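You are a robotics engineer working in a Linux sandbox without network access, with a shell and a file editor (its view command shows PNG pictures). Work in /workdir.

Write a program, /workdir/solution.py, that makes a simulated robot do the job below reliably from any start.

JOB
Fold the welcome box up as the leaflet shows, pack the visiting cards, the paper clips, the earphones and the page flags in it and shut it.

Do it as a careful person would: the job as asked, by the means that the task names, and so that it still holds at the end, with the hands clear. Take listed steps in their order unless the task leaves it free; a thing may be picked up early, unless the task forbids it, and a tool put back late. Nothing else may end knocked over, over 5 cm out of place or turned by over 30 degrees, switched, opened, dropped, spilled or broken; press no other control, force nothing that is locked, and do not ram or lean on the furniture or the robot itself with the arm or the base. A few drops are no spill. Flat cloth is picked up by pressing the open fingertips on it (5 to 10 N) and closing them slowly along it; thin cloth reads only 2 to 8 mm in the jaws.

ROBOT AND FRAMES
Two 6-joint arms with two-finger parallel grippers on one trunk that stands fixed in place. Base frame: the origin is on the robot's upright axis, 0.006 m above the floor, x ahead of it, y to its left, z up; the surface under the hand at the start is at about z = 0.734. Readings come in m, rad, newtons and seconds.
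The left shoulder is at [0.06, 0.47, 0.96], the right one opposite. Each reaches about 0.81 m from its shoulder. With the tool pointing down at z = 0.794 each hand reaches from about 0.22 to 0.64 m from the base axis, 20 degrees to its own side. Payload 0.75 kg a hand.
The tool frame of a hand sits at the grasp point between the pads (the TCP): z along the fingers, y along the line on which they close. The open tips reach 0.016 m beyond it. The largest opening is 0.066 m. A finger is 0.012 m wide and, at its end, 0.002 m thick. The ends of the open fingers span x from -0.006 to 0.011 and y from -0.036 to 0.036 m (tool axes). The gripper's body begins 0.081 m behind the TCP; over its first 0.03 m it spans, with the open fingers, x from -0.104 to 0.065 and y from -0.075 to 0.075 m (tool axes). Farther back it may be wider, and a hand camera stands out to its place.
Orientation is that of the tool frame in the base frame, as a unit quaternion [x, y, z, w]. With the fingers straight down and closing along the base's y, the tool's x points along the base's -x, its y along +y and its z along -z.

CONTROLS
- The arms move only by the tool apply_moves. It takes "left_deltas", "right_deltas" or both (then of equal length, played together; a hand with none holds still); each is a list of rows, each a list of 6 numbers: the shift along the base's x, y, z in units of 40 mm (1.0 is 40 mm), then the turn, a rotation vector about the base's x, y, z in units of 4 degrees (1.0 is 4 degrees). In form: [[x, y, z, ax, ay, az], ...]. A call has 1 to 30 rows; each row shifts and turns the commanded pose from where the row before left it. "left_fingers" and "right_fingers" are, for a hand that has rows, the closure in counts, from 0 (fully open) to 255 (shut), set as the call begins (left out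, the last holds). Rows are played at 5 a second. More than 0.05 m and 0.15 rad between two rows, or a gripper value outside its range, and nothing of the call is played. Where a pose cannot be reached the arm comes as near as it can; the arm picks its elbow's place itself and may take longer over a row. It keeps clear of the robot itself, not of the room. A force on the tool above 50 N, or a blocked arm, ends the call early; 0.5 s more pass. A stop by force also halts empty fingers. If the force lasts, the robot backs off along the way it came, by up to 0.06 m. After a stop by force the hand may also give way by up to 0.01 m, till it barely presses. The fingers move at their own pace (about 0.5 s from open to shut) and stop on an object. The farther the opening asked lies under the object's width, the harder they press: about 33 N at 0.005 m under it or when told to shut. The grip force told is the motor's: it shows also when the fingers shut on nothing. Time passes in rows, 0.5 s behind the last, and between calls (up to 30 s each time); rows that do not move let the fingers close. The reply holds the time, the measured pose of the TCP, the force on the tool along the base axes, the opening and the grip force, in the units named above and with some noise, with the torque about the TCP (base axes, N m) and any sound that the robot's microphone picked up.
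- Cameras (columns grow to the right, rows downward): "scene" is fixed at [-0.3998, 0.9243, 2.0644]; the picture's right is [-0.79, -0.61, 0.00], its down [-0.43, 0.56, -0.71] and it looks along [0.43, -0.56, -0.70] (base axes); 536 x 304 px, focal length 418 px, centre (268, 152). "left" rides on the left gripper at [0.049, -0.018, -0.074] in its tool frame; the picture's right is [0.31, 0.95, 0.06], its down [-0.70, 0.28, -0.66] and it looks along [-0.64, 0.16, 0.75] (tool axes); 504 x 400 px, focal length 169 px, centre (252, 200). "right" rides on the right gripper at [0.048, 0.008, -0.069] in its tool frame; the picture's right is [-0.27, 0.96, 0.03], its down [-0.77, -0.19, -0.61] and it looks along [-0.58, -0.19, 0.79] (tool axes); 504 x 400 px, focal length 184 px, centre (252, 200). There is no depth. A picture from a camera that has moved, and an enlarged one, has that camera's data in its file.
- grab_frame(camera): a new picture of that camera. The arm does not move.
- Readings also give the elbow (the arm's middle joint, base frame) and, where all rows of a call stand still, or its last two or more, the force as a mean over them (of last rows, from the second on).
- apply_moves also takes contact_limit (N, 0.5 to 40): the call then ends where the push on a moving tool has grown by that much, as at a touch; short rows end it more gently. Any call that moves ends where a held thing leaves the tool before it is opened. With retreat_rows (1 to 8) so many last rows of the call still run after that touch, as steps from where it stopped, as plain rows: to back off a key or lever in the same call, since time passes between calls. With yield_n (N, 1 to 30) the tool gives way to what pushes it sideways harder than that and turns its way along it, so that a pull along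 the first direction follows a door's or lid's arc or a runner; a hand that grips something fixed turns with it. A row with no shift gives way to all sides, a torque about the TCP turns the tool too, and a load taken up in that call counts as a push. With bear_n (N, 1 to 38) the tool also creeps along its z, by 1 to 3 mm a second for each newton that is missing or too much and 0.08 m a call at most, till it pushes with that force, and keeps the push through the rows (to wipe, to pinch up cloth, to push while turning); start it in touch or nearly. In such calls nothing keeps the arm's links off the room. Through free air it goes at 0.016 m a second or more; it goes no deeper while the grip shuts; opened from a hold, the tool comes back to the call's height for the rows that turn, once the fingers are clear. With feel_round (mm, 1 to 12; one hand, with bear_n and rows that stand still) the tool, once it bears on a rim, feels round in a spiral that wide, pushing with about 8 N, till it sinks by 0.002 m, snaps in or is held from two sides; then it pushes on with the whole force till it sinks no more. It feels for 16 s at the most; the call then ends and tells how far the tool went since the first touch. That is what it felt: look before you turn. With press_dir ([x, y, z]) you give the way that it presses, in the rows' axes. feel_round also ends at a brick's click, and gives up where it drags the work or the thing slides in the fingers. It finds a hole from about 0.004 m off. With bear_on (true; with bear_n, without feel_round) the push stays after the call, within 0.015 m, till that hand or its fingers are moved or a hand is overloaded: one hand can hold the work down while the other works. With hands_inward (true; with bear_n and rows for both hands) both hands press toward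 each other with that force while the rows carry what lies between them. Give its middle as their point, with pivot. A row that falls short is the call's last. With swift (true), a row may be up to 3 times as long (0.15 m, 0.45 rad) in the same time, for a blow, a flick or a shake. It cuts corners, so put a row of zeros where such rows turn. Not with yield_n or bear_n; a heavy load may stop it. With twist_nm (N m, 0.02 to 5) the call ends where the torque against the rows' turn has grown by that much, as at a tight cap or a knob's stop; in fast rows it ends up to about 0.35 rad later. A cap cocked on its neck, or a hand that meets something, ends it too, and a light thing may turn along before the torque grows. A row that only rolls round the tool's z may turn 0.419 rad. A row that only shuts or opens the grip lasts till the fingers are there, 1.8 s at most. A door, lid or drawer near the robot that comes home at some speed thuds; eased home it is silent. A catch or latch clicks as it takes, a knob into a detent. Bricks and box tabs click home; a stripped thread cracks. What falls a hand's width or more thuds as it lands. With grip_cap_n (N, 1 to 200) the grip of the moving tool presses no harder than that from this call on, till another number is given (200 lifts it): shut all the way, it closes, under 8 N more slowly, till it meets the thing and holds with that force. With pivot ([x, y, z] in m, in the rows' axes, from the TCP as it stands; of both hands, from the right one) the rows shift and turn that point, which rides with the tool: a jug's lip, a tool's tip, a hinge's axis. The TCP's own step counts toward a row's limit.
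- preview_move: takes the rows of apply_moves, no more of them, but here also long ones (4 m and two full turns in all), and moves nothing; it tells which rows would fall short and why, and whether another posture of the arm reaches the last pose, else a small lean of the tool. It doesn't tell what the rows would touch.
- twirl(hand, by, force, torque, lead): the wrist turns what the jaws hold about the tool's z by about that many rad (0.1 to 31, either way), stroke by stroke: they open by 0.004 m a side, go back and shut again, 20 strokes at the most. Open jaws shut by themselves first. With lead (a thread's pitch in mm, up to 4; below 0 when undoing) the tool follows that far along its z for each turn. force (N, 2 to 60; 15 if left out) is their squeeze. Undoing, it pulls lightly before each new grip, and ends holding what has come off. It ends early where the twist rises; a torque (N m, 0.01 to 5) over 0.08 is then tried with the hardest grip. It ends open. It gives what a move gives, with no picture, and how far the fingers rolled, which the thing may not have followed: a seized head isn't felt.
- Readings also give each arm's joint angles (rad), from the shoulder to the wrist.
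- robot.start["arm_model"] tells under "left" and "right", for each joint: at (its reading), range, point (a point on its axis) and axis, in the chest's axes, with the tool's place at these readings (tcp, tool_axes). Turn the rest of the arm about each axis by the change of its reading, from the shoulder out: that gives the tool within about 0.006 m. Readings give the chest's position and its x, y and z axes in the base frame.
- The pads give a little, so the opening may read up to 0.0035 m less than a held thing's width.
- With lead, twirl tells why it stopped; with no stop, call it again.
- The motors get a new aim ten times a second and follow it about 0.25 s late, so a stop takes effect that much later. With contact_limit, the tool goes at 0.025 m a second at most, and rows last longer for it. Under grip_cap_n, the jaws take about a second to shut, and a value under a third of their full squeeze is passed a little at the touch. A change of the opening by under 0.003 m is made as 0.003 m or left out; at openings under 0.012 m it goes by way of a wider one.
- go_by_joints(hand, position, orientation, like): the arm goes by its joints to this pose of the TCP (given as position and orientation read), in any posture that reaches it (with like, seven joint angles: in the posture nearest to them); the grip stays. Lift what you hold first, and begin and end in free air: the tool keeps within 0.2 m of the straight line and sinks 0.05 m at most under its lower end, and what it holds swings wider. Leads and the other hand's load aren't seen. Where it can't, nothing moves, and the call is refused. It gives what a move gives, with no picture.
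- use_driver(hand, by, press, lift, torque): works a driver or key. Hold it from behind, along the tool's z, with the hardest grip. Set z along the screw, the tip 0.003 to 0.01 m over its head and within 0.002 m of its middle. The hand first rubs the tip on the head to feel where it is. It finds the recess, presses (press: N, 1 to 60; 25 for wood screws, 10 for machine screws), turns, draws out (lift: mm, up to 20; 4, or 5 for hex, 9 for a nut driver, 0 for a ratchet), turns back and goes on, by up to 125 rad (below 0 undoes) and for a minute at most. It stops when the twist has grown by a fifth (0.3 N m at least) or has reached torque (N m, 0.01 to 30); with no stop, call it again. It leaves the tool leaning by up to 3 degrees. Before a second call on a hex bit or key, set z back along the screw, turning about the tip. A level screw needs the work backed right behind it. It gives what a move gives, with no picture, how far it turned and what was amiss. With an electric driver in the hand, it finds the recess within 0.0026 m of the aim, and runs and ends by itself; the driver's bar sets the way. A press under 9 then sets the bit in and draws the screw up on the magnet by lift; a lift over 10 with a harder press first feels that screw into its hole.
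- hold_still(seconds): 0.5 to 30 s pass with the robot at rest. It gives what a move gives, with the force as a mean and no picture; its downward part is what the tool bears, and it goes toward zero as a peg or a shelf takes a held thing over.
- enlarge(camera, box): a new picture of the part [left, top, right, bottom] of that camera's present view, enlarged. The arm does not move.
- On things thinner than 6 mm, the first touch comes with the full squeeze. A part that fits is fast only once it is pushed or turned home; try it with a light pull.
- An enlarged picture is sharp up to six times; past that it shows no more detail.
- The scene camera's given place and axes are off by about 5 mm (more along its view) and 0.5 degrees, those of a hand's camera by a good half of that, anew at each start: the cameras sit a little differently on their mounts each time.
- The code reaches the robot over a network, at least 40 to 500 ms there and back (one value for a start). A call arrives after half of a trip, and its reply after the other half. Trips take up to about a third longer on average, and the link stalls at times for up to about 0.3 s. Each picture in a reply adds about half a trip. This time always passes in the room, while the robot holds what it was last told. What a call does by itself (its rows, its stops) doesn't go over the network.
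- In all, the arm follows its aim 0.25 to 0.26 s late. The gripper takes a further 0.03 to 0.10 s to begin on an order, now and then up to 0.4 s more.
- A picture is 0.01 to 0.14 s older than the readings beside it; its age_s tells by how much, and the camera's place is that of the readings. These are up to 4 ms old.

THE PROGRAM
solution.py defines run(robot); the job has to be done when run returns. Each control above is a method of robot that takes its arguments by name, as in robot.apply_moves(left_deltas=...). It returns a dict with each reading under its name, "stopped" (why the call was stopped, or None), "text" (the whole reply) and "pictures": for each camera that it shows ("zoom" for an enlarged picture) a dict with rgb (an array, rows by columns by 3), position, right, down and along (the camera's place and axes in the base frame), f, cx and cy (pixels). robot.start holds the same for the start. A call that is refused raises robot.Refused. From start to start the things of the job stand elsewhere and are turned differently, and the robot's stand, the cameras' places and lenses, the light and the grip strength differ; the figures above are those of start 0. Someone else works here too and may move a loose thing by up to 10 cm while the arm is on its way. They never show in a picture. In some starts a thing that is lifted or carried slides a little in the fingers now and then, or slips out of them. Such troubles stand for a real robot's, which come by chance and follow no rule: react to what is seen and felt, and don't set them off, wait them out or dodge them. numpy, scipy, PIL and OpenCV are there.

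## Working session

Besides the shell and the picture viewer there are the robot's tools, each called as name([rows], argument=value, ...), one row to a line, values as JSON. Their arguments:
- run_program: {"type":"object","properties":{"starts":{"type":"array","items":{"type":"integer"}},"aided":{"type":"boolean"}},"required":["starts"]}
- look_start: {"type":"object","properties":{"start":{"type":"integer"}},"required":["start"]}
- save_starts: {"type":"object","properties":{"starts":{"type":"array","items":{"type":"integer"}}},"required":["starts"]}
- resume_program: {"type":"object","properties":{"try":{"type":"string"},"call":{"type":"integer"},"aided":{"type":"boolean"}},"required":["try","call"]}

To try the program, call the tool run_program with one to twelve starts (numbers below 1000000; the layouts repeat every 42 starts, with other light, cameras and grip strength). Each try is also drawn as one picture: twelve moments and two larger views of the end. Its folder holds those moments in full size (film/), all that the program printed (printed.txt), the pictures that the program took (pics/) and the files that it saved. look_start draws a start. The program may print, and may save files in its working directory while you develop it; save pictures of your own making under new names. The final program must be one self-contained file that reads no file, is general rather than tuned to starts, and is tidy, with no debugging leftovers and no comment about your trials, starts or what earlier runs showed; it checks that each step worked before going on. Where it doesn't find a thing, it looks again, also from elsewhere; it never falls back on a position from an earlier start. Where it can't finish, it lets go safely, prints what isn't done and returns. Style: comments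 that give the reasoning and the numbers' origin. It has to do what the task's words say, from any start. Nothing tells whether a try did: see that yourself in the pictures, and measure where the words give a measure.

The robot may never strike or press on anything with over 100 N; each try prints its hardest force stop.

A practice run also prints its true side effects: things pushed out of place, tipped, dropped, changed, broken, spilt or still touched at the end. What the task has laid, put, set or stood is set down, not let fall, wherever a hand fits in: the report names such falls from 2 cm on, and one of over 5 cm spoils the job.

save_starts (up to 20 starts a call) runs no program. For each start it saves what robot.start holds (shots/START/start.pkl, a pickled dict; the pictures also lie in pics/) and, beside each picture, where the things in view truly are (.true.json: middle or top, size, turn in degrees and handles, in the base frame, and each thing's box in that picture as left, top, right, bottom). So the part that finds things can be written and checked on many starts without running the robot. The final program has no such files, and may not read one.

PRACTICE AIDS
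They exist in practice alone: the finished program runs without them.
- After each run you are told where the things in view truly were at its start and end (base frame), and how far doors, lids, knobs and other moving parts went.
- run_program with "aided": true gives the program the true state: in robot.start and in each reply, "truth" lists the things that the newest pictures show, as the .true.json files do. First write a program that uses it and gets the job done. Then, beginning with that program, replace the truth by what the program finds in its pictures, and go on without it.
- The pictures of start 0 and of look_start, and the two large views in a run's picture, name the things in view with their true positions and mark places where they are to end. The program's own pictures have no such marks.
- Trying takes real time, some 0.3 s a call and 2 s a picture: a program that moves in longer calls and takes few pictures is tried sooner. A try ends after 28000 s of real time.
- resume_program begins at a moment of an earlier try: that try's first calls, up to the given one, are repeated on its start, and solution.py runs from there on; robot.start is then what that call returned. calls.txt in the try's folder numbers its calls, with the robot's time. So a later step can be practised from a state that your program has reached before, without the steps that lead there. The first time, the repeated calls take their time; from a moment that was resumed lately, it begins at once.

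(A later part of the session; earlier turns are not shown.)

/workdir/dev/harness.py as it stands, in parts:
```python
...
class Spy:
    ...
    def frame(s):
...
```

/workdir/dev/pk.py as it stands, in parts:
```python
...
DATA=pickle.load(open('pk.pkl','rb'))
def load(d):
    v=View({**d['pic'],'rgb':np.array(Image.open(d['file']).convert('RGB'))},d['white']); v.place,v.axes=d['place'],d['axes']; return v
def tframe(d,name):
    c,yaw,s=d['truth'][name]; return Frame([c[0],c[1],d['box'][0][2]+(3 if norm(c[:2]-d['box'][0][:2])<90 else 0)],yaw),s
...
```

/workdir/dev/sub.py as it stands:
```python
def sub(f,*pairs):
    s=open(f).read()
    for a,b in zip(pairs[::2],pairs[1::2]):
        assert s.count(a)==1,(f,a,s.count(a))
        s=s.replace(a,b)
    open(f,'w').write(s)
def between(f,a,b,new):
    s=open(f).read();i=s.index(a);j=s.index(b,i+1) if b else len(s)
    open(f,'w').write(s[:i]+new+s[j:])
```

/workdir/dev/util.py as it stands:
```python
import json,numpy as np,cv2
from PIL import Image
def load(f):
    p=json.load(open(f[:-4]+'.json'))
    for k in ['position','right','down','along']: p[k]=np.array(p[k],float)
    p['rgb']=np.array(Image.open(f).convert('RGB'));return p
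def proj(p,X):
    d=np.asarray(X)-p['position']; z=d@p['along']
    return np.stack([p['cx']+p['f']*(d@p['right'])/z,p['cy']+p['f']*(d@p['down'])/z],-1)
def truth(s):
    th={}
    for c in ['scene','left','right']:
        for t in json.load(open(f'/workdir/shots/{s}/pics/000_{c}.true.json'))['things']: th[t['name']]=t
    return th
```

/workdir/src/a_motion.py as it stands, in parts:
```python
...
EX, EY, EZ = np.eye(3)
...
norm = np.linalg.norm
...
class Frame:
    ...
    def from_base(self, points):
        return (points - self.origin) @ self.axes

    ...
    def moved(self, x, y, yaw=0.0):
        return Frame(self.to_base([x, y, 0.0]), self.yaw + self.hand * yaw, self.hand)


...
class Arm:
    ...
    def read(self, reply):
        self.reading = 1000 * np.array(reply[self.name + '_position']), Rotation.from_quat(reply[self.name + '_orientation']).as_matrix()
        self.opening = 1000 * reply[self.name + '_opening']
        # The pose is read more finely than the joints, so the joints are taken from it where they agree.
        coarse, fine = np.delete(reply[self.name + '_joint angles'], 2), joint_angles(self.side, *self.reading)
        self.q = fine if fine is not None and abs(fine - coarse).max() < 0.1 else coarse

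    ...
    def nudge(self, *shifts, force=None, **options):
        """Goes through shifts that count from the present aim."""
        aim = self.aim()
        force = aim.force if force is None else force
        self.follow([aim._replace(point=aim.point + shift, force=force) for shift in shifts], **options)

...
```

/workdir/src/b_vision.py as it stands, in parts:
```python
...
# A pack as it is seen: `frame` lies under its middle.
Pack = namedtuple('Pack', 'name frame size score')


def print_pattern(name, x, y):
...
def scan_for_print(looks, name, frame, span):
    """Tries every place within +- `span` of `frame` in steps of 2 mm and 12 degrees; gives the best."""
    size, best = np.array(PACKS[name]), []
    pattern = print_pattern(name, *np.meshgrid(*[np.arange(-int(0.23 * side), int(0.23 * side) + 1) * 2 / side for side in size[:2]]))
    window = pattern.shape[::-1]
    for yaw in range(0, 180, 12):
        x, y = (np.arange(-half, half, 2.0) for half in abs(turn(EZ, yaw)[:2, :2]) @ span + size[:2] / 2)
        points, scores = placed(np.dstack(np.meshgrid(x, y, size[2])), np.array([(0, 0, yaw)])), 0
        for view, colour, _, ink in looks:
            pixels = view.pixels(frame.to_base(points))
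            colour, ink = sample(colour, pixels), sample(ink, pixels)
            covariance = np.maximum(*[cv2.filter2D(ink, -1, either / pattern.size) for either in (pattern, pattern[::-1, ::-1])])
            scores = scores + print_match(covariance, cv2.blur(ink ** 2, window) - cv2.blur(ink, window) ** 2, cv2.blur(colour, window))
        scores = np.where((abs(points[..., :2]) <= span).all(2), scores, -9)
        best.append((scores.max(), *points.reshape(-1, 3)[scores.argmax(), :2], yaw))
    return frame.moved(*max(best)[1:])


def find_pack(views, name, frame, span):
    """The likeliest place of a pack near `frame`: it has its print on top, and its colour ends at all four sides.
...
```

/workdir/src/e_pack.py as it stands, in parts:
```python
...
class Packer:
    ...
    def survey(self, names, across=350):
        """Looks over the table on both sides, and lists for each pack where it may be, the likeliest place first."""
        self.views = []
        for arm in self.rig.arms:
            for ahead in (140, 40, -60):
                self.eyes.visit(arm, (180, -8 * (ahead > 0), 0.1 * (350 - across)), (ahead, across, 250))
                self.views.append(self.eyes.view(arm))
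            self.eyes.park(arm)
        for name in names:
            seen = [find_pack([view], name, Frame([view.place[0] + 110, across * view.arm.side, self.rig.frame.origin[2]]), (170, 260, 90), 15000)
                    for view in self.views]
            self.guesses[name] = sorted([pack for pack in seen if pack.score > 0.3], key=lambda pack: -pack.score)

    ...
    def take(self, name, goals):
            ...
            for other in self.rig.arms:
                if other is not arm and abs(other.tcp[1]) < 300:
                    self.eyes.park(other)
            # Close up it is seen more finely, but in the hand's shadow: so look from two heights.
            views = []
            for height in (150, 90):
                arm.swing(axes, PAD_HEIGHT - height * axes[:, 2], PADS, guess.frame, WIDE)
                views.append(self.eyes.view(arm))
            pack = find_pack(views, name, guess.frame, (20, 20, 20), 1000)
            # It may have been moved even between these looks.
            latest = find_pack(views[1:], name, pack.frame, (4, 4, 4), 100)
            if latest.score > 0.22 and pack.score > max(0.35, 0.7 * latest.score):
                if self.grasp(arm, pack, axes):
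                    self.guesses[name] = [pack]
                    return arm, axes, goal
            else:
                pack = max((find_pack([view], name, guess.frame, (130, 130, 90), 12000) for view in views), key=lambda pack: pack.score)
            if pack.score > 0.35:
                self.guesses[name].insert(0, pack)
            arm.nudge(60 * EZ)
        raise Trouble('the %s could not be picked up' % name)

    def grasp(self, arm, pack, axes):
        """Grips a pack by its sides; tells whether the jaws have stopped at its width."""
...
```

```bash
cd /workdir && cat src/c_eyes.py; cat dev/t17.py; cat dev/t16.py; cat st.sh l.sh l2.sh
```

```text
# ======================================================================== looking about

# Where the box is folded: from here both hands reach every panel with the leans that they need.
WORK_X = 406.0
# Poses for calibration, (heading, lean_x, lean_y) and place, for the arm on the +y side of the work place.
# They span the postures of the job, because what is left of the error grows with the distance from them.
SIGHTS = [((180, 0, 14), (0, 150, 160)), ((180, 0, 45), (0, 80, 110)), ((135, -15, 15), (0, 0, 170)),
          ((90, 10, 36), (70, 55, 110)), ((90, -10, 10), (-70, 55, 110)), ((90, 0, 55), (0, 60, 120)),
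          ((180, 10, 0), (-20, 110, 150)), ((270, 10, 24), (60, 130, 110)), ((270, -10, 12), (-70, 130, 110)),
          ((270, 0, 40), (0, 0, 100))]
# How large the errors of the readings run, in the order of Arm.zero, give, shift and seat (the task
# gives some mm and 2 to 6 degrees in all; the forearm and the wrist have most of it).
ERRORS = np.array([12, 6, 8, 40, 20, 40] + [0, 0.5, 0.5, 5, 5, 0] + [3000] * 3 + [3000] * 3 + [4] * 3) / 1000
# How far a box on the table may be off in shift (mm) and turn (rad).
LEVEL = [8, 8, 0.5, 0.002, 0.002, 0.05]


class Eyes:
    def __init__(self, rig):
        self.rig, self.angles = rig, defaultdict(float)
        pictures = rig.robot.start['pictures']
        self.white = {name: white_of(picture) for name, picture in pictures.items()}

    def view(self, arm=None):
        name = arm.name if arm else 'scene'
        return View(self.rig.robot.grab_frame(camera=name)['pictures'][name], self.white[name], arm)

    def visit(self, arm, lean, point):
        """Goes to a pose that is given for the arm on the +y side of the work place."""
        arm.swing(tool(*lean), point, frame=Frame([WORK_X, 0, self.rig.frame.origin[2]], 0, arm.side), opening=WIDE)

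    def park(self, arm):
        self.visit(arm, (180, 0, 0), (-20, 400, 220))

    def find_blank(self):
        views = [self.view(arm) for arm in (None, *self.rig.arms)]
        frame, _ = locate_box(views, Frame([WORK_X, 0, 740]), {}, (150, 250, 180), 12000)
        # The blank is symmetric, so one with its lid toward -y is the mirror image of one with it toward +y.
        hand = 1 if cos(frame.yaw) > 0 else -1
        self.rig.frame = Frame(frame.origin, (frame.yaw + 90) % 180 - 90, hand)

    def calibrate(self):
        """Finds the errors of both arms' readings, with the flat blank as the target."""
        views = []
        for arm in self.rig.arms:
            self.park(arm)
        for arm in self.rig.arms:
            for lean, point in SIGHTS:
                self.visit(arm, lean, point)
                views.append(self.view(arm))
            self.park(arm)
        self.fit_errors(views)

    def fit_errors(self, views):
        rig, rough, sightings = self.rig, self.rig.frame, []
        for view in views:
            frame, _ = locate_box([view], rough, {}, (50, 50, 10), 1000)
            fit = fit_box([view], frame, {}, (20, 20, 20, 0.1, 0.1, 0.1), reaches=(25, 16, 12, 8, 5, 3, 2))
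            if fit.points > 60 and fit.share > 0.6:
                # The arm itself stands within about 0.6 mm and 2 mrad of its model.
                lever = np.eye(6)
                lever[:3, 3:] = np.cross(np.eye(3), fit.shift - frame.from_base(view.place)).T
                scatter = fit.covariance + lever @ np.diag([0.6] * 3 + [0.002] * 3) ** 2 @ lever.T
                sightings.append((view, (frame.to_base(fit.shift) - view.place) @ view.axes,
                                  view.axes.T @ frame.axes @ spin(fit.swing), np.linalg.cholesky(np.linalg.inv(scatter)).T))

        def misses(x):
            for arm, errors in zip(rig.arms, x[4:].reshape(2, -1) * ERRORS):
                arm.zero, arm.give, arm.shift, arm.seat = np.split(errors, [6, 12, 15])
                arm.aim_here()
            rig.frame = frame = Frame(rough.origin + x[:3], rough.yaw + x[3], rough.hand)
            found = []
            for view, origin, axes, weights in sightings:
                view.correct()
                found.append(weights @ np.append(frame.from_base(view.place + view.axes @ origin), spin_of(frame.axes.T @ view.axes @ axes)))
            return np.concatenate([*found, x[4:]])

        x = optimize.least_squares(misses, np.ones(4 + 2 * len(ERRORS)), max_nfev=5).x
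        x = optimize.least_squares(misses, x, loss='cauchy', f_scale=2.0, max_nfev=12).x
        # All misses count in standard deviations. They get large if the blank was moved between the looks.
        scatter = np.sqrt((misses(x)[:6 * len(sightings)].reshape(-1, 6) ** 2).mean(1))
        if (scatter < 2.5).sum() < 0.75 * len(views) or abs(x[4:]).max() > 5:
            misses(0 * x)
            raise Trouble('the looks at the blank do not agree')

    def track(self, views, loose=()):
        """Finds where the box has got to, allowing for some play in the `loose` creases; tells whether it is seen."""
        found = []
        for span in (None, (25, 25, 8), (130, 130, 45)):
            frame = locate_box(views, self.rig.frame, self.angles, span)[0] if span else self.rig.frame
            fit = fit_box(views, frame, self.angles, LEVEL + [15] * len(loose), loose)
            found.append((fit, frame.moved(*fit.shift[:2], np.degrees(fit.swing[2]))))
        fit, frame = max(found, key=lambda pair: pair[0].points)
        seen = fit.points >= 50 and fit.share >= 0.6
        if seen:
            self.rig.frame = frame
        return seen

    def measure(self, views, names):
        """Finds how far one crease, or two in a row, are bent.

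        The cut edges show also a panel that stands over the box, but other edges can mimic them.
        So the silhouette decides between what they say, what is expected and a crease that has stayed flat.
        """
        frame, options = self.rig.frame, []
        for guess in (*scan_creases(views, frame, self.angles, names), {name: self.angles[name] for name in names}, dict.fromkeys(names, 5.0)):
            angles = {**self.angles, **guess}
            if angles[names[0]] < 60 or 'lid' in names:       # the silhouette shows these angles more finely
                angles = fit_box(views, frame, angles, LEVEL + [8] * len(names), names, (8, 5, 3, 2)).angles
            options.append(angles)
        # A later option has to be better by more than the area's noise, about 0.3 %.
        self.angles.update(options[np.argmax([card_covered(views, frame, angles) * 0.997 ** rank for rank, angles in enumerate(options)])])
exec(open('dev/pk.py').read())
kind,every=sys.argv[1],int(sys.argv[2]); R=[]; t0=time.time()
for i,d in enumerate([d for d in DATA if d['kind']==kind][::every]):
    v=load(d); z=d['box'][0][2]
    for name in d['truth']:
        f,s=tframe(d,name)
        if kind=='survey': g,span=Frame([v.place[0]+110,350*d['side'],z]),(170,260)
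        elif kind=='box': g,span=Frame(d['box'][0]+3*EZ,d['box'][1]),(65,60)
        else:
            if norm((f.origin-v.place)[:2])>130 or (abs(v.pixels(f.origin)-v.centre)>[150,140]).any(): continue
            g,span=Frame(f.origin),(130,130)
        p=find_pack([v],name,g,span); e=(p.frame.origin-f.origin)[:2]; px=v.pixels(f.origin+20*EZ)
        R.append(dict(run=d['run'],n=d['n'],name=name,hit=norm(e)<18,there=(abs(g.from_base(f.origin)[:2])<span).all(),score=p.score,e=e,yaw=(p.frame.yaw-f.yaw+45)%90-45,ds=np.sort(p.size[:2])-np.sort(s[:2]),px=px,at=v.pixels(p.frame.origin+20*EZ)))
pickle.dump(R,open('/tmp/r_%s.pkl'%kind,'wb')); print('s/call %.2f'%((time.time()-t0)/len(R)))
for name in PACKS:
    H=[r for r in R if r['name']==name and r['hit']]; M=sorted([r for r in R if r['name']==name and not r['hit']],key=lambda r:-r['score'])
    print(name[-5:],len(H),'hits',(100*np.percentile([r['score'] for r in H],[0,5,20,50])).round(),'yaw sd %.1f'%np.std([r['yaw'] for r in H]),'size',np.mean([r['ds'] for r in H],0),np.std([r['ds'] for r in H],0),'false',['%.2f %s:%d'%(r['score'],r['run'].replace('_start','/'),r['n']) for r in M[:4]])
exec(open('dev/env.py').read())
import os
old=pickle.load(open('pk.pkl','rb')) if os.path.exists('pk.pkl') else []
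have={o['run'] for o in old}
for d in sorted(sum([glob.glob('runs/%s*'%a) for a in sys.argv[1:]],[])):
    run=d[5:]
    if run in have or not os.path.exists(d+'/state.pkl'): continue
    F=sorted(glob.glob(d+'/pics/*.png'),key=lambda f:int(f.split('/')[-1].split('_')[0]));A=pickle.load(open(d+'/state.pkl','rb'))[1];F=F[-len(A):]
    for f,r in zip(F,A):
        c=r['caller']
        if not('survey' in c or 'take' in c or 'inspect' in c): continue
        j=thaw(r['job'])
        if 'inspect' in c and not (j.packer.slots and r['ang']['BW']<50): continue
        (cam,p),=r['reply']['pictures'].items(); p['rgb']=np.array(Image.open(f).convert('RGB')); arm={a.name:a for a in j.rig.arms}[cam]; v=View(p,j.eyes.white[cam],arm); del p['rgb']
        old.append(dict(run=run,n=r['n'],kind='survey' if 'survey' in c else 'take' if 'take' in c else 'box',file=f,pic=p,white=j.eyes.white[cam],place=v.place,axes=v.axes,side=arm.side,box=(j.rig.frame.origin,j.rig.frame.yaw),
            truth={k:(1000*np.array(t['centre']),t['yaw'],1000*np.array(t['size'])) for k,t in r['th'].items() if k in PACKS}))
    print(run,end=' ')
pickle.dump(old,open('pk.pkl','wb'));print(len(old))
# usage: st.sh RUNGLOB   one line a step
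for d in runs/$1*/; do echo "== $d $(grep -v '^[a-z]* *[a-z]* \[(' $d/printed.txt | cut -c1-150 | tail -n 6)"; grep "MEASURE\|STOP\|click\|TRACK False" $d/log.txt | sed 's/ MEASURE /:/; s/^\([0-9]*\) .*STOP \(.\{0,28\}\).*/\1:STOP(\2)/; s/^\([0-9]*\) [a-z_.]* [^c]*\(click.*\)/\1:\2/' | tr '\n' ' '; echo; done
# usage: l.sh from to [run]   lines of the newest log (without settling and looking)
d=${3:+runs/$3/}; d=${d:-$(ls -d runs/*/ | tail -n 1)}; awk -v a=$1 -v b=$2 '$1>=a && $1<=b' ${d}log.txt | grep -v "settle\|grab_frame\|inspect L\|inspect R\|park.visit" | sed 's/experiment\.//; s/^\([0-9]*\) [a-z_]*\./\1 /; s/  */ /g' | cut -c1-170
sh l.sh "$@" | sed 's/ F[-0-9,]* / /; s/push_wall_upright/pwu/; s/roll_inner_wall/roll/; s/pinch_walls/pinch/; s/raise_front_wall/rfw/; s/press_tabs/tabs/' | cut -c1-125
```

```bash
cd /workdir && cat src/a_motion.py
```

```text
from collections import defaultdict, namedtuple
from contextlib import suppress
from itertools import product

import cv2
import numpy as np
from scipy import ndimage, optimize
from scipy.spatial.transform import Rotation

# ======================================================================== geometry
# Lengths are in mm, angles in degrees and forces in N; only joint angles are in rad.

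EX, EY, EZ = np.eye(3)
ZERO = np.zeros(3)
norm = np.linalg.norm


class Trouble(Exception):
    """A step has not worked."""


def until(done, attempts, trouble):
    """Yields the attempts one by one for as long as done() is false."""
    for attempt in attempts:
        if done():
            return
        yield attempt
    if not done():
        raise Trouble(trouble)


def unit(vector):
    return np.asarray(vector, float) / norm(vector)


def sin(degrees):
    return np.sin(np.radians(degrees))


def cos(degrees):
    return np.cos(np.radians(degrees))


def spin(vector):
    """The matrix of a rotation vector (rad)."""
    return cv2.Rodrigues(np.asarray(vector, float))[0]


def spin_of(matrix):
    return Rotation.from_matrix(matrix).as_rotvec()


def turn(axis, degrees):
    return spin(unit(axis) * np.radians(degrees))


def tool(heading, lean_x=0.0, lean_y=0.0):
    """Tool axes: fingers down, tool x toward `heading`, then the hand leaned toward +y and +x."""
    return turn(EY, lean_x) @ turn(EX, -lean_y) @ turn(EZ, heading) @ np.diag([1.0, -1.0, -1.0])


def camera_pose(picture):
    axes = np.transpose([picture[name] for name in ('right', 'down', 'along')])
    return 1000 * np.array(picture['position']), spin(spin_of(axes))


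class Frame:
    """A level frame. With `hand` = -1 it is a mirror image, so one set of moves serves both ways round."""

    def __init__(self, origin=ZERO, yaw=0.0, hand=1):
        self.origin, self.yaw, self.hand = np.array(origin, float), yaw, hand
        self.mirror = np.diag([1.0, hand, 1.0])
        self.axes = turn(EZ, yaw) @ self.mirror

    def to_base(self, points):
        return self.origin + np.asarray(points, float) @ self.axes.T

    def from_base(self, points):
        return (points - self.origin) @ self.axes

    def tool_to_base(self, axes):
        return self.axes @ axes @ self.mirror

    def tool_from_base(self, axes):
        return self.axes.T @ axes @ self.mirror

    def moved(self, x, y, yaw=0.0):
        return Frame(self.to_base([x, y, 0.0]), self.yaw + self.hand * yaw, self.hand)


# ======================================================================== the arms

# Link lengths and joint ranges as in robot.start["arm_model"]; the two arms are mirror images.
SHOULDER = np.array([60.0, -470.0, 960.0])
UPPER_ARM, FOREARM, HAND = np.array([60.0, 0.0, 300.0]), 300.0, 199.7
# Each joint acts as a spring (N m / rad) with dry friction. SAG is how far the arm's weight pulls a
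# joint from its command (rad / N m), FRICTION how far the command must lead before the joint moves
# (rad, plus a part that grows with the load). All are the slopes of reading against command.
STIFFNESS = np.array([80.0, 265.0, 227.0, 78.0, 37.0, 10.4])
SAG = np.array([0.0, 2.25, 2.7, 24.0, 10.0, 0.0]) / 1000
FRICTION = np.array([5.2, 3.0, 4.0, 2.1, 1.8, 4.9]) / 1000
LOAD_FRICTION = np.array([0.0, 1.2, 1.2, 0.0, 0.0, 0.0]) / 1000
WIDE = 66.0                   # the largest opening
TIPS = (2.0, 0.0, 16.0)       # the middle between the fingertips, in tool axes
FOREMOST = (-4.0, 0.0, 16.0)  # the same between their corners on the side away from the camera


class Posture:
    """Forward kinematics of one arm (side +1 is the left), with the torques of its own weight."""

    def __init__(self, side, q):
        waist = spin(EZ * q[0])
        upper = waist @ spin(EY * q[1])
        fore = upper @ spin(EY * (q[2] - np.pi / 2))
        rolled = fore @ spin(EX * q[3])
        bent = rolled @ spin(EY * q[4])
        elbow = SHOULDER + upper @ UPPER_ARM
        wrist = elbow + FOREARM * fore[:, 0]
        tcp = wrist + HAND * bent[:, 0]
        mirror = np.diag([1.0, -side, 1.0])
        self.tcp = mirror @ tcp
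        self.axes = mirror @ bent @ spin(EX * q[5]) @ spin(EY * np.pi / 2) @ mirror
        self.joint_axes = -side * np.array([EZ, waist[:, 1], waist[:, 1], fore[:, 0], rolled[:, 1], bent[:, 0]]) @ mirror
        self.joint_points = np.array([SHOULDER, SHOULDER, elbow, wrist, wrist, wrist]) @ mirror
        # Upper arm, forearm and hand as point masses (kg); each loads the joints before it.
        masses = (((SHOULDER + elbow) / 2, 0.8, 2), (elbow + 0.45 * (wrist - elbow), 1.1, 3), (wrist + 0.42 * (tcp - wrist), 0.8, 6))
        self.weight = sum(-9.81 * kg * self.levers(mirror @ at)[:, 2] * (np.arange(6) < joints) for at, kg, joints in masses)

    def levers(self, point):
        """How `point` moves for a turn of each joint (m / rad), and so each joint's torque per N there."""
        return np.cross(self.joint_axes, point - self.joint_points) / 1000


def joint_angles(side, tcp, axes):
    """Inverse kinematics with the elbow up and the wrist bent down; None if out of reach."""
    mirror = np.diag([1.0, -side, 1.0])
    axes = mirror @ axes @ mirror
    wrist = mirror @ tcp - HAND * axes[:, 2] - SHOULDER
    a, b, d = norm(UPPER_ARM), FOREARM, norm(wrist)
    if not abs(a - b) < d < a + b:
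        return None
    waist, rise = np.arctan2(wrist[1], wrist[0]), np.arcsin(wrist[2] / d)
    shoulder = np.arctan2(UPPER_ARM[2], UPPER_ARM[0]) - rise - np.arccos((a * a + d * d - b * b) / (2 * a * d))
    slope = rise - np.arccos((b * b + d * d - a * a) / (2 * b * d))
    m = (spin(EZ * waist) @ spin(-EY * slope)).T @ axes @ spin(-EY * np.pi / 2)
    return np.array([waist, shoulder, np.pi / 2 - slope - shoulder,
                     np.arctan2(m[1, 0], -m[2, 0]), np.arccos(min(m[0, 0], 1.0)), np.arctan2(m[0, 1], m[0, 2])])


def strain(side, tcp, axes):
    """How awkward a pose is: 0 if easy; from 1 on, the elbow or the wrist is nearly straight or a joint at its end."""
    q = joint_angles(side, tcp, axes)
    if q is None:
        return 99.0
    excess = np.array([(1.0 - q[2]) / 0.5, (0.7 - q[4]) / 0.4, (abs(q[3]) - 2.0) / 0.9, (abs(q[5]) - 2.5) / 0.4]).clip(0)
    return (excess ** 2 + excess ** 6).sum() / 2


# A place on a path, in the box's frame: the tool point `tip` is to be at `point` and to press with `force`.
Aim = namedtuple('Aim', 'point axes tip force', defaults=(TIPS, ZERO))


class Arm:
    """One arm: where it truly is, and which commands take it to an aim with a given force.

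    The joints are too soft to be told a pose and believed. Every command is therefore the wanted
    joint angles plus the stretch that weight, friction and the wanted force will take from them.
    """

    def __init__(self, rig, name, side):
        self.rig, self.name, self.side = rig, name, side
        # Errors of the readings, found by calibrate(): joint zeros (rad), the joints' unread give
        # under load (rad / N m), the shoulder's place (mm), and the camera's seat (mm, rad).
        self.zero, self.give, self.shift, self.seat = np.zeros(6), np.zeros(6), np.zeros(3), np.zeros(6)
        self.read(rig.robot.start)
        (tcp, axes), camera = self.reading, camera_pose(rig.robot.start['pictures'][name])
        self.mount = (camera[0] - tcp) @ axes, axes.T @ camera[1]
        self.sent = self.resting_command()[0], tool(180)     # it starts with a command to point straight down
        self.tip, self.way, self.laden = np.array(TIPS), np.zeros(6), False
        self.aim_here()

    def read(self, reply):
        self.reading = 1000 * np.array(reply[self.name + '_position']), Rotation.from_quat(reply[self.name + '_orientation']).as_matrix()
        self.opening = 1000 * reply[self.name + '_opening']
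        # The pose is read more finely than the joints, so the joints are taken from it where they agree.
        coarse, fine = np.delete(reply[self.name + '_joint angles'], 2), joint_angles(self.side, *self.reading)
        self.q = fine if fine is not None and abs(fine - coarse).max() < 0.1 else coarse

    def true_pose(self, q=None):
        q = self.q if q is None else q
        posture = Posture(self.side, q + self.zero + self.give * Posture(self.side, q).weight)
        return posture.tcp + self.shift, posture.axes

    def resting_command(self):
        """The command under which the arm stays where it is, as at the start and after a stop."""
        posture = Posture(self.side, self.q - SAG * Posture(self.side, self.q).weight)
        return posture.tcp, posture.axes

    def aim_here(self):
        (self.tcp, self.axes), self.force, self.q_aim = self.true_pose(), ZERO, self.q

    def where(self):
        """The true place, in the box's frame, of the tool point that was last aimed with."""
        tcp, axes = self.true_pose()
        return self.rig.frame.from_base(tcp + axes @ self.tip)

    def lag(self):
        return self.aim().point - self.where()

    def aim(self):
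        frame = self.rig.frame
        return Aim(frame.from_base(self.tcp + self.axes @ self.tip), frame.tool_from_base(self.axes), frame.mirror @ self.tip, self.force @ frame.axes)

    def command(self, way=1.0):
        """The pose to send so that the arm comes to its aim; `way` scales the lead against friction."""
        posture = Posture(self.side, self.q_aim)
        friction = (FRICTION + LOAD_FRICTION * abs(posture.weight)) * self.way * way
        push = posture.levers(posture.tcp + posture.axes @ self.tip) @ self.force / STIFFNESS
        stretched = Posture(self.side, self.q_aim - SAG * posture.weight + friction + push)
        return stretched.tcp, stretched.axes

    def follow(self, aims, step=30.0, opening=None, **options):
        self.rig.follow({self: aims}, step, {} if opening is None else {self: opening}, **options)

    def leg(self, aim, step, frame):
        """The straight way to an aim: how many rows it needs, and a function that aims at a part of it."""
        self.tip = frame.mirror @ aim.tip
        point, axes, force = self.tcp + self.axes @ self.tip, self.axes, self.force
        shift, change = frame.to_base(aim.point) - point, frame.axes @ aim.force - force
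        swing = spin_of(frame.tool_to_base(aim.axes) @ axes.T)
        # 0.1 rad and 3 N a row leave room under the robot's limits for the added stretch.
        rows = int(np.ceil(max(norm(shift) / step, norm(swing) / 0.1, norm(change) / 3.0, 1)))
        return rows, lambda part: self.set_aim(point + part * shift, spin(part * swing) @ axes, force + part * change)

    def set_aim(self, point, axes, force):
        tcp = point - axes @ self.tip
        q = joint_angles(self.side, tcp - self.shift, axes)
        if q is None:
            raise Trouble('the %s arm cannot reach that far' % self.name)
        q = q - self.zero - self.give * Posture(self.side, q).weight
        # The lead against friction changes sides once a joint has gone back by an encoder step (1.5 mrad).
        self.way = np.clip(self.way + (q - self.q_aim) / 0.0008, -1, 1)
        self.tcp, self.axes, self.force, self.q_aim = tcp, axes, force, q

    def go(self, axes, *points, tip=TIPS, force=ZERO, **options):
        self.follow([Aim(point, axes, tip, force) for point in points], **options)

    def swing(self, axes, point, tip=TIPS, frame=None, opening=None):
        """Goes through free air with all joints turning evenly, so that the wrist turns the way that it can."""
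        frame = frame or self.rig.frame
        axes, tip = frame.tool_to_base(axes), frame.mirror @ tip
        goal = joint_angles(self.side, frame.to_base(point) - axes @ tip, axes)
        if goal is None:
            raise Trouble('the %s arm cannot reach that far' % self.name)
        postures = [Posture(self.side, q) for q in np.linspace(joint_angles(self.side, self.tcp, self.axes), goal, 5)[[1, 2, 3, 4, 4, 4]]]
        self.follow([Aim(posture.tcp + posture.axes @ tip, posture.axes, tip) for posture in postures], 45, opening, frame=Frame())

    def nudge(self, *shifts, force=None, **options):
        """Goes through shifts that count from the present aim."""
        aim = self.aim()
        force = aim.force if force is None else force
        self.follow([aim._replace(point=aim.point + shift, force=force) for shift in shifts], **options)

    def settle(self, within=2.0):
        """In free air: shakes the friction out of the joints and trims away the error that is left.

        The robot's own commanded pose cannot be read, and it creeps by a mm or so in every long move.
        """
        for _ in range(4):
            self.way = np.where(self.way < 0, -1.0, 1.0)
            self.rig.play({self: [self.command(way) for way in (-0.9, -0.9, 1.0, 1.0)]})
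            wanted = Posture(self.side, self.q_aim)
            miss, twist = self.reading[0] - wanted.tcp, spin_of(self.reading[1] @ wanted.axes.T)
            # About 1 mm of a miss is the grain of encoders and motors, so small misses are trimmed by half only.
            gain = 0.5 if norm(miss) < 4 else 0.9
            self.sent = self.sent[0] + gain * miss, spin(0.5 * twist) @ self.sent[1]
            if norm(miss) < within:
                break

    def touch(self, direction=-EZ, reach=8.0):
        """From about 6 mm before a surface, goes on until the tip stays behind its aim; tells whether it did."""
        direction = unit(direction)
        self.nudge(9 * direction, step=2.0)
        for _ in range(int(reach / 2)):
            if self.lag() @ direction > 2.0:
                return True
            self.nudge(2 * direction, step=1.0)
        return False

    def press(self, force):
        """Presses with this force from where the tip is. No joint moves, so friction opposes the change of force."""
        point, change = self.rig.frame.to_base(self.where()), self.rig.frame.axes @ force - self.force
        self.set_aim(point, self.axes, self.force)
        self.way = np.clip(Posture(self.side, self.q).levers(point) @ change / (STIFFNESS * FRICTION), -1, 1)
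        self.nudge(ZERO, force=np.array(force, float))

    def grip(self, newtons):
        """Shuts the fingers with this force at most. A light grip shuts slowly, so it waits until they stand."""
        for _ in range(8):
            before = self.opening
            self.nudge(*[ZERO] * 4, opening=0, grip_cap_n=newtons)
            if before - self.opening < 0.5:
                break
        self.laden = True

    def release(self, opening=WIDE):
        """Opens the fingers. They begin late, so the limit on their force is lifted only afterwards."""
        self.laden = False
        self.nudge(ZERO, ZERO, ZERO, force=ZERO, opening=opening)
        self.nudge(ZERO, grip_cap_n=200)

    def give_way(self, directions, limit=12.0):
        """Lets the aim follow the tip along these directions, so that the force there is the one asked."""
        free, gone = np.array([unit(d) for d in directions]), ZERO
        for _ in range(7):
            lag = -free.T @ free @ self.lag()
            gone = gone + lag
            if norm(lag) < 0.7 or norm(gone) > limit:
                break
            self.nudge(lag)
        return norm(gone) <= limit

    def push_back(self, push):
        """The holding arm is as soft as the pushing one: it has to answer the push, or the box wanders.

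        It answers with 10 N at most, a third of its pressure, so that its own fingers don't slide over the card.
        """
        self.force = np.append(-push * 10 / max(norm(push), 12.5), self.force[2])

    def insist(self, directions, most, within=1.5):
        """Raises the force along these directions, to `most` at most, until the tip is at its aim."""
        free = np.array([unit(d) for d in directions])
        for _ in range(6):
            aim = self.aim()
            miss = free @ self.lag()
            if norm(miss) < within:
                return True
            levers = Posture(self.side, self.q_aim).levers(self.tcp + self.axes @ self.tip) @ self.rig.frame.axes
            more = free @ np.linalg.inv(levers.T @ (levers / STIFFNESS[:, None])) @ free.T @ miss / 1000
            # Less than 1 N more is lost in friction; more than 3 N at once may overshoot.
            old = free @ aim.force
            new = old + more * np.clip(norm(more), 1.0, 3.0) / norm(more)
            if norm(new) > most:
                if norm(old) > most - 0.1:
                    break
                new *= most / norm(new)
            self.nudge(ZERO, force=aim.force + free.T @ (new - old))
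        return False


class Rig:
    """The robot: both arms, the frame that they work in, and the arm that holds the box down."""

    def __init__(self, robot):
        self.robot, self.frame, self.holder, self.sounds = robot, Frame(), None, []
        self.arms = Arm(self, 'left', 1), Arm(self, 'right', -1)

    def take(self, reply):
        for arm in self.arms:
            arm.read(reply)
        for line in reply['text'].splitlines():
            if line.startswith('heard:'):
                self.sounds += line[6:].replace(',', ' ').split()

    def wait(self, seconds):
        self.take(self.robot.hold_still(seconds=seconds))

    def follow(self, paths, step=30.0, openings=None, frame=None, **options):
        """Takes some arms through equally many aims each, together, `step` mm a row at most."""
        rows = {arm: [] for arm in [*paths, self.holder] if arm}
        for aims in zip(*paths.values()):
            legs = [arm.leg(aim, step, frame or self.frame) for arm, aim in zip(paths, aims)]
            count = max(length for length, _ in legs)
            for part in np.arange(1, count + 1) / count:
                for _, aim_at in legs:
                    aim_at(part)
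                if self.holder and self.holder not in paths:
                    self.holder.push_back(next(iter(paths)).force[:2])
                for arm in rows:
                    rows[arm].append(arm.command())
        self.play(rows, openings, **options)

    def play(self, rows, openings=None, **options):
        """Sends a list of commanded poses for each of some arms, 30 rows a call."""
        fingers = {arm.name + '_fingers': int(round(255 * (1 - np.clip(width / WIDE, 0, 1)))) for arm, width in (openings or {}).items()}
        poses, restarts = list(zip(*rows.values())), 0
        while poses:
            steps, reached, before = [], [], [arm.sent for arm in rows]
            while len(reached) < len(poses) and len(steps) < 30:
                goal = poses[len(reached)]
                moves = [(tcp - arm.sent[0], spin_of(axes @ arm.sent[1].T)) for arm, (tcp, axes) in zip(rows, goal)]
                # A row may be 50 mm and 0.15 rad long; a longer way is gone in parts.
                parts = np.ceil(max(max(norm(shift) / 48, norm(swing) / 0.145, 1) for shift, swing in moves))
                steps.append([np.append(shift / 40, np.degrees(swing) / 4) / parts for shift, swing in moves])
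                for arm, (shift, swing) in zip(rows, moves):
                    arm.sent = arm.sent[0] + shift / parts, spin(swing / parts) @ arm.sent[1]
                if parts == 1:
                    reached.append(len(steps))
            deltas = {arm.name + '_deltas': [step[i].tolist() for step in steps] for i, arm in enumerate(rows)}
            try:
                reply = self.robot.apply_moves(**deltas, **fingers, **options)
            except self.robot.Refused as refusal:
                for arm, sent in zip(rows, before):
                    arm.sent = sent
                raise Trouble(refusal) from refusal
            self.take(reply)
            done, stop = len(reached), reply['stopped']
            if stop:
                for arm in rows:
                    arm.sent = arm.resting_command()
                restarts, lost = restarts + 1, 'left the tool' in stop
                if not lost or restarts > 4 or any(arm.laden for arm in rows):
                    for arm in rows:
                        arm.aim_here()
                        arm.laden &= not lost
                    raise Trouble(stop)
                # Card that springs from between the fingers also counts as a lost load: just go on.
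                row = int(stop.split('row ')[1].split()[0])
                done = sum(end < row for end in reached)
            poses = poses[done:]
```

```bash
cd /workdir && cat dev/pk.py dev/env.py; python3 - <<'EOF'
import pickle,numpy as np,collections
R=pickle.load(open('/tmp/r_take.pkl','rb'))
D=pickle.load(open('pk.pkl','rb'))
T={(d['run'],k):v[2] for d in D for k,v in d['truth'].items()}
g=collections.defaultdict(list)
for r in R:
    if r['hit']: g[r['name'],r['run']].append(r['ds'])
for k in sorted(g): print(k,len(g[k]),np.round(T[k[1],k[0]],1),np.mean(g[k],0).round(1),np.std(g[k],0).round(1))
EOF
```

```text
exec(open('dev/env.py').read())
DATA=pickle.load(open('pk.pkl','rb'))
def load(d):
    v=View({**d['pic'],'rgb':np.array(Image.open(d['file']).convert('RGB'))},d['white']); v.place,v.axes=d['place'],d['axes']; return v
def tframe(d,name):
    c,yaw,s=d['truth'][name]; return Frame([c[0],c[1],d['box'][0][2]+(3 if norm(c[:2]-d['box'][0][:2])<90 else 0)],yaw),s
def rect(v,f,s,k=1.5,w=150,h=100,im=None):
    X,Y=np.meshgrid(np.linspace(-k/2,k/2,w)*s[0],np.linspace(k/2,-k/2,h)*s[1])
    return sample(v.colour if im is None else im,v.pixels(f.to_base(np.stack([X,Y,0*X+s[2]],-1))))
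import sys,glob,pickle,json,time;sys.path.insert(0,'/workdir/dev')
exec(''.join(open(f).read() for f in sorted(glob.glob('/workdir/src/*.py'))))
from PIL import Image
from util import truth
np.set_printoptions(precision=1,suppress=True,linewidth=200)
def true_frame(th):
    loc={'lid':(0,207.2),'left lid wing':(-100.8,210.3),'right lid wing':(100.8,210.3),'lid flap':(0,303.6),'back wall':(0,106.1),'left back ear':(-111,105.7),'right back ear':(111,105.7),'left front ear':(-111,-107.5),'right front ear':(111,-107.5),'inner wall':(0,-161.8),'front wall':(0,-106.3),'wall top':(0,-134.2)}
    A=np.array([v for k,v in loc.items() if 'welcome box '+k in th]);B=1000*np.array([th['welcome box '+k]['centre'][:2] for k in loc if 'welcome box '+k in th])
    a=A-A.mean(0);b=B-B.mean(0);ang=np.degrees(np.arctan2((a[:,0]*b[:,1]-a[:,1]*b[:,0]).sum(),(a*b).sum()));t=th['welcome box']
    return Frame(np.r_[B.mean(0)-turn(EZ,ang)[:2,:2]@A.mean(0),1000*(t['centre'][2]+sum(t['foot_top_z']))/3-1.5],ang)
def overlay(view,*sets,k=1):
    im=cv2.resize(np.uint8(np.clip(view.colour*170,0,255)),None,fx=k,fy=k)
    for P,c in zip(sets,[(0,0,255),(255,0,0),(0,255,0)]):
        for u,v in (view.pixels(P)[view.depth(P)>10]+.5)*k-.5:
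            if abs(u)+abs(v)<5000: cv2.circle(im,(int(round(u)),int(round(v))),1,c,-1)
    return im
def sheet(ims,cols,scale=1,f='pics/m.png'):
    h=max(i.shape[0] for i in ims);w=max(i.shape[1] for i in ims);ims=[np.pad(i,((0,h-i.shape[0]),(0,w-i.shape[1]),(0,0))) for i in ims];ims+=[ims[0]*0]*(-len(ims)%cols)
    Image.fromarray(cv2.resize(np.vstack([np.hstack(ims[i:i+cols]) for i in range(0,len(ims),cols)]),None,fx=scale,fy=scale,interpolation=cv2.INTER_AREA)).save('/workdir/'+f)
import io
class _U(pickle.Unpickler):
    def persistent_load(u,n): return None if n=='spy' else globals()[n]
def thaw(b): return _U(io.BytesIO(b)).load()
def records(run,who=''):
    d=glob.glob('/workdir/runs/%s*'%run)[0];out=[]
    F=sorted(glob.glob(d+'/pics/*.png'),key=lambda f:int(f.split('/')[-1].split('_')[0]));A=pickle.load(open(d+'/state.pkl','rb'))[1];F=F[-len(A):]
    for i,r in enumerate(A):
        if who not in r['caller']: continue
        (cam,p),=r['reply']['pictures'].items();f=[F[i]]
        if not f: continue
        p['rgb']=np.array(Image.open(f[0]).convert('RGB'));r['cam']=cam;r['pic']=p;r['job']=j=thaw(r['job'])
        arm={a.name:a for a in j.rig.arms}.get(cam);r['view']=View(p,j.eyes.white.get(cam,j.eyes.white['scene']),arm);out.append(r)
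    return out
('earphones', '068_start3') 2 [73. 52. 22.] [ 0.1 -0.7] [0.2 0.2]
('earphones', '072_start10') 2 [74. 53. 21.] [-1.3 -1.3] [0.  0.3]
('earphones', '072_start16') 4 [65. 46. 23.] [-0.1  4.3] [0.1 0.1]
('earphones', '072_start4') 2 [66. 47. 22.] [1.1 1. ] [0.3 0.2]
('earphones', '072_start7') 2 [73. 52. 22.] [-0.6 -0.7] [0.5 0.3]
('earphones', '072_start8') 72 [67. 48. 21.] [-4.3 -0.3] [0.8 0.3]
('earphones', '073_start4') 2 [66. 47. 22.] [1.1 0.8] [0.4 0.3]
('earphones', '073_start8') 2 [67. 48. 21.] [ 0.1 -0.1] [0.6 0.1]
('earphones', '074_start1') 2 [66. 47. 21.] [-1.8 -1.5] [0.3 0.1]
('earphones', '074_start4') 4 [66. 47. 22.] [1.  0.6] [0.4 0.6]
('page flags', '068_start0') 2 [51. 42. 18.] [-0.6  0.1] [0.1 0. ]
('page flags', '068_start5') 2 [53. 43. 19.] [ 0.1 -0.1] [0.  0.1]
('page flags', '072_start10') 4 [56. 46. 17.] [-0.4 -0.2] [0.4 0.3]
('page flags', '072_start16') 2 [53. 44. 17.] [-0.8 -0.2] [0.2 0. ]
('page flags', '072_start6') 1 [54. 44. 18.] [-0.2 -0. ] [0. 0.]
('page flags', '072_start7') 2 [59. 48. 19.] [0.1 0.5] [0.  0.1]
('page flags', '072_start8') 74 [59. 48. 18.] [ -0.6 -10.2] [0.1 1.7]
('page flags', '073_start10') 2 [56. 46. 17.] [ 0.1 -0.1] [0. 0.]
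('page flags', '073_start8') 4 [59. 48. 18.] [-0.6 -0.7] [0.3 0.6]
('page flags', '074_start1') 2 [57. 47. 17.] [-0.5 -0.2] [0.1 0.1]
('page flags', '074_start4') 1 [54. 44. 18.] [-2.  -1.5] [0. 0.]
('paper clips', '068_start0') 2 [63. 43. 20.] [-1.  -0.8] [0.1 0.1]
('paper clips', '068_start2') 2 [59. 40. 19.] [-0.2  0.2] [0.1 0.1]
('paper clips', '072_start1') 2 [63. 42. 19.] [ 0.3 -1.3] [0.2 0. ]
('paper clips', '072_start10') 2 [59. 40. 20.] [-0.2 -0.3] [0.1 0.4]
('paper clips', '072_start16') 2 [61. 42. 19.] [-0.1  0.1] [0.2 0. ]
('paper clips', '072_start6') 1 [64. 43. 19.] [ 0.5 -0.6] [0. 0.]
('paper clips', '072_start7') 4 [58. 39. 20.] [-0.1 -2.2] [0.4 0.4]
('paper clips', '073_start1') 2 [63. 42. 19.] [ 0.1 -1.5] [0.  0.2]
('paper clips', '073_start8') 2 [63. 43. 19.] [-0.7 -2.5] [0.1 0.4]
('paper clips', '074_start1') 4 [63. 42. 19.] [ 0.1 -1.1] [0.2 0.3]
('paper clips', '074_start4') 2 [58. 39. 21.] [-1.4 -1.8] [0.2 0.2]
('visiting cards', '068_start0') 6 [94. 57. 21.] [1.  0.2] [0.6 0.3]
('visiting cards', '068_start2') 2 [87. 53. 21.] [ 1.7 -0.2] [0.7 1.5]
('visiting cards', '068_start3') 4 [98. 60. 21.] [ 0.4 -0.6] [0.2 0.3]
('visiting cards', '068_start5') 4 [93. 57. 19.] [0.8 0.1] [0.2 0.9]
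('visiting cards', '072_start1') 2 [87. 53. 21.] [ 1.4 -1. ] [0.1 0. ]
('visiting cards', '072_start10') 4 [99. 61. 19.] [ 0.2 -1. ] [0.4 0.5]
('visiting cards', '072_start16') 2 [88. 54. 20.] [1.4 0.6] [0.1 0.1]
('visiting cards', '072_start6') 4 [97. 59. 20.] [ 1.  -0.6] [0.3 0.3]
('visiting cards', '072_start7') 8 [95. 58. 20.] [ 0.6 -0.5] [0.5 0.3]
('visiting cards', '073_start1') 2 [87. 53. 21.] [ 1.1 -1.3] [0.2 0.2]
('visiting cards', '073_start10') 2 [99. 61. 19.] [-0.3 -1.5] [0.5 0.7]
('visiting cards', '074_start1') 4 [87. 53. 21.] [ 1.9 -0.5] [0.5 0.5]
('visiting cards', '074_start4') 6 [87. 53. 20.] [ 0.  -0.1] [0.4 0.3]
```

```bash
cd /workdir && python3 - <<'EOF'
exec(open('dev/sub.py').read())
sub('src/b_vision.py',"for yaw in range(0, 180, 12):","for yaw in range(-84, 96, 12):")
sub('src/b_vision.py',"""Pack = namedtuple('Pack', 'name frame size score')
""","""Pack = namedtuple('Pack', 'name frame size score')
CONVINCING = 0.58       # a pack in plain view scores 0.7 or more, and anything else 0.55 at most
""")
sub('src/e_pack.py',"""self.rig.frame.origin[2]]), (170, 260, 90), 15000)
                    for view in self.views]
            self.guesses[name] = sorted([pack for pack in seen if pack.score > 0.3], key=lambda pack: -pack.score)""",
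"""self.rig.frame.origin[2]]), (170, 260))
                    for view in self.views]
            self.guesses[name] = sorted([pack for pack in seen if pack.score > 0.8 * CONVINCING], key=lambda pack: -pack.score)""")
between('src/e_pack.py',"            pack = find_pack(views, name, guess.frame, (20, 20, 20), 1000)","            arm.nudge(60 * EZ)",
"""            # It may have been moved since the last look, or even between these two.
            pack, latest = (find_pack(some, name, guess.frame, (20, 20)) for some in (views, views[1:]))
            if pack.score < CONVINCING:
                pack = max((find_pack([view], name, guess.frame, (130, 130)) for view in views), key=lambda pack: pack.score)
            elif abs(pack.frame.yaw - guess.frame.yaw) < 20 and norm(latest.frame.origin - pack.frame.origin) < 5 and self.grasp(arm, pack, axes):
                self.guesses[name] = [pack]
                return arm, axes, goal
            if pack.score > CONVINCING:
                self.guesses[name].insert(0, pack)
""")
EOF
sed -n 48,86p src/e_pack.py; cat dev/sub.py
```

```text
            self.guesses[name] = sorted([pack for pack in seen if pack.score > 0.8 * CONVINCING], key=lambda pack: -pack.score)

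    def plan(self, pack, goals):
        """The arm, the grip and the goal (either way round) that suit best, after their discomfort."""
        box = self.rig.frame.to_base(folded(self.eyes.angles, RIM_MARKS)[0, ::3])
        options = []
        for arm in self.rig.arms:
            for axes in GRIPS:
                taking = discomfort(arm, pack.frame, axes, box)
                options += [(taking + discomfort(arm, goal, axes, box), arm, axes, goal)
                            for either in goals if taking < 4 for goal in (either, either.moved(0, 0, 180))]
        return min(options, key=lambda option: option[0], default=(99.0, None, None, None))

    def take(self, name, goals):
        """Picks a pack up; gives the arm, its grip and the goal that it has chosen."""
        sweeps = [350, 120, 420]
        for _ in range(12):
            if not self.guesses[name]:
                if not sweeps:
                    break
                self.survey([name], sweeps.pop(0))
                continue
            guess = self.guesses[name].pop(0)
            cost, arm, axes, goal = self.plan(guess, goals)
            if cost > 4:
                continue
            for other in self.rig.arms:
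                if other is not arm and abs(other.tcp[1]) < 300:
                    self.eyes.park(other)
            # Close up it is seen more finely, but in the hand's shadow: so look from two heights.
            views = []
            for height in (150, 90):
                arm.swing(axes, PAD_HEIGHT - height * axes[:, 2], PADS, guess.frame, WIDE)
                views.append(self.eyes.view(arm))
            # It may have been moved since the last look, or even between these two.
            pack, latest = (find_pack(some, name, guess.frame, (20, 20)) for some in (views, views[1:]))
            if pack.score < CONVINCING:
                pack = max((find_pack([view], name, guess.frame, (130, 130)) for view in views), key=lambda pack: pack.score)
            elif abs(pack.frame.yaw - guess.frame.yaw) < 20 and norm(latest.frame.origin - pack.frame.origin) < 5 and self.grasp(arm, pack, axes):
def sub(f,*pairs):
    s=open(f).read()
    for a,b in zip(pairs[::2],pairs[1::2]):
        assert s.count(a)==1,(f,a,s.count(a))
        s=s.replace(a,b)
    open(f,'w').write(s)
def between(f,a,b,new):
    s=open(f).read();i=s.index(a);j=s.index(b,i+1) if b else len(s)
    open(f,'w').write(s[:i]+new+s[j:])
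```

```bash
cd /workdir && cat > dev/t19.py <<'EOF'
exec(open('dev/pk.py').read())
T=[d for d in DATA if d['kind']=='take' and d['run']!='072_start8']; O=[]
for a,b in zip(T,T[1:]):
    if a['run']!=b['run'] or b['n']-a['n']!=2: continue
    V=[load(a),load(b)]
    name=min(b['truth'],key=lambda k:norm((tframe(b,k)[0].origin-V[1].place)[:2]))
    f,s=tframe(b,name)
    if norm((f.origin-V[1].place)[:2])>130: continue
    if name=='page flags': f=f.moved(0,0,90)
    p,l=(find_pack(v,name,f.moved(4,-3,5),(20,20)) for v in (V,V[1:]))
    O.append((p.score,l.score,norm(p.frame.origin-l.frame.origin),*f.from_base(p.frame.origin)[:2],p.frame.yaw-f.yaw))
    if O[-1][2]>2 or p.score<.72 or abs(O[-1][5])>3: print(a['run'],a['n'],name,np.round(O[-1],2).tolist())
print(len(O),np.percentile(O,[0,50,100],axis=0).round(2).tolist())
EOF
python3 dev/t19.py
```

```text
068_start0 76 visiting cards [0.64, 0.62, 0.29, -6.46, 0.18, 0.26]
61 [[0.64, 0.62, 0.02, -9.06, -11.27, -0.82], [0.89, 0.89, 0.19, -0.13, -0.36, 0.04], [0.93, 0.95, 0.64, 7.25, 9.92, 1.19]]
```

```bash
cd /workdir && python3 - <<'EOF'
import pickle,numpy as np,collections
R=pickle.load(open('/tmp/r_survey.pkl','rb'))
g=collections.defaultdict(list)
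for r in R: g[r['run'],r['name']].append(r)
B=[]
for k,v in g.items():
    for i in range(0,len(v),6):
        w=v[i:i+6]; B.append((round(max([r['score'] for r in w if r['hit']],default=0),2),round(max([r['score'] for r in w if not r['hit']],default=0),2),k,w[0]['n'],len(w),any(r['there'] for r in w)))
B.sort(); print(len(B))
for b in B[:16]: print(b)
R=pickle.load(open('/tmp/r_box.pkl','rb'))
g=collections.defaultdict(list)
for r in R: g[r['run'],r['name']].append(r)
B=[]
for k,v in g.items():
    for a,b in zip(v,v[1:]):
        if b['n']-a['n']==2: B.append((a['there'],round(max(a['score'],b['score']),2),round(min(a['score'],b['score']),2),k,a['n']))
print(*sorted(b for b in B if b[0])[:8],sep='\n');print(*sorted(b for b in B if not b[0])[-8:],sep='\n')
EOF
```

```text
136
(0, np.float32(0.01), ('073_start8', 'page flags'), 176, 3, False)
(0, np.float32(0.02), ('068_start0', 'paper clips'), 762, 3, False)
(0, np.float32(0.03), ('068_start0', 'page flags'), 178, 6, False)
(0, np.float32(0.05), ('072_start6', 'page flags'), 587, 3, False)
(0, np.float32(0.06), ('072_start6', 'paper clips'), 84, 6, False)
(0, np.float32(0.1), ('068_start2', 'page flags'), 630, 3, False)
(0, np.float32(0.1), ('068_start3', 'paper clips'), 88, 6, False)
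(0, np.float32(0.1), ('072_start4', 'paper clips'), 87, 3, False)
(0, np.float32(0.13), ('072_start8', 'paper clips'), 113, 3, False)
(0, np.float32(0.14), ('073_start8', 'paper clips'), 88, 6, False)
(0, np.float32(0.26), ('072_start4', 'page flags'), 87, 3, False)
(0, np.float32(0.27), ('073_start8', 'earphones'), 176, 3, False)
(0, np.float32(0.29), ('068_start3', 'page flags'), 88, 6, False)
(0, np.float32(0.32), ('072_start1', 'page flags'), 82, 6, False)
(0, np.float32(0.37), ('068_start2', 'earphones'), 630, 3, False)
(0, np.float32(0.38), ('072_start6', 'earphones'), 84, 6, False)
(np.True_, np.float32(0.63), np.float32(0.54), ('072_start16', 'earphones'), 649)
(np.True_, np.float32(0.63), np.float32(0.59), ('074_start1', 'earphones'), 849)
(np.True_, np.float32(0.63), np.float32(0.62), ('074_start1', 'earphones'), 815)
(np.True_, np.float32(0.66), np.float32(0.54), ('072_start10', 'earphones'), 1173)
(np.True_, np.float32(0.66), np.float32(0.56), ('072_start10', 'earphones'), 1052)
(np.True_, np.float32(0.67), np.float32(0.44), ('072_start10', 'earphones'), 953)
(np.True_, np.float32(0.67), np.float32(0.52), ('072_start10', 'earphones'), 1106)
(np.True_, np.float32(0.68), np.float32(0.42), ('072_start10', 'earphones'), 813)
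(np.False_, np.float32(0.29), np.float32(0.26), ('074_start4', 'visiting cards'), 883)
(np.False_, np.float32(0.3), np.float32(0.21), ('074_start1', 'visiting cards'), 710)
(np.False_, np.float32(0.3), np.float32(0.25), ('072_start7', 'visiting cards'), 674)
(np.False_, np.float32(0.32), np.float32(0.22), ('068_start2', 'earphones'), 664)
(np.False_, np.float32(0.34), np.float32(0.19), ('072_start16', 'earphones'), 611)
(np.False_, np.float32(0.41), np.float32(0.39), ('074_start4', 'visiting cards'), 912)
(np.False_, np.float32(0.43), np.float32(0.26), ('074_start4', 'visiting cards'), 793)
(np.False_, np.float32(0.44), np.float32(0.28), ('074_start4', 'visiting cards'), 824)
```

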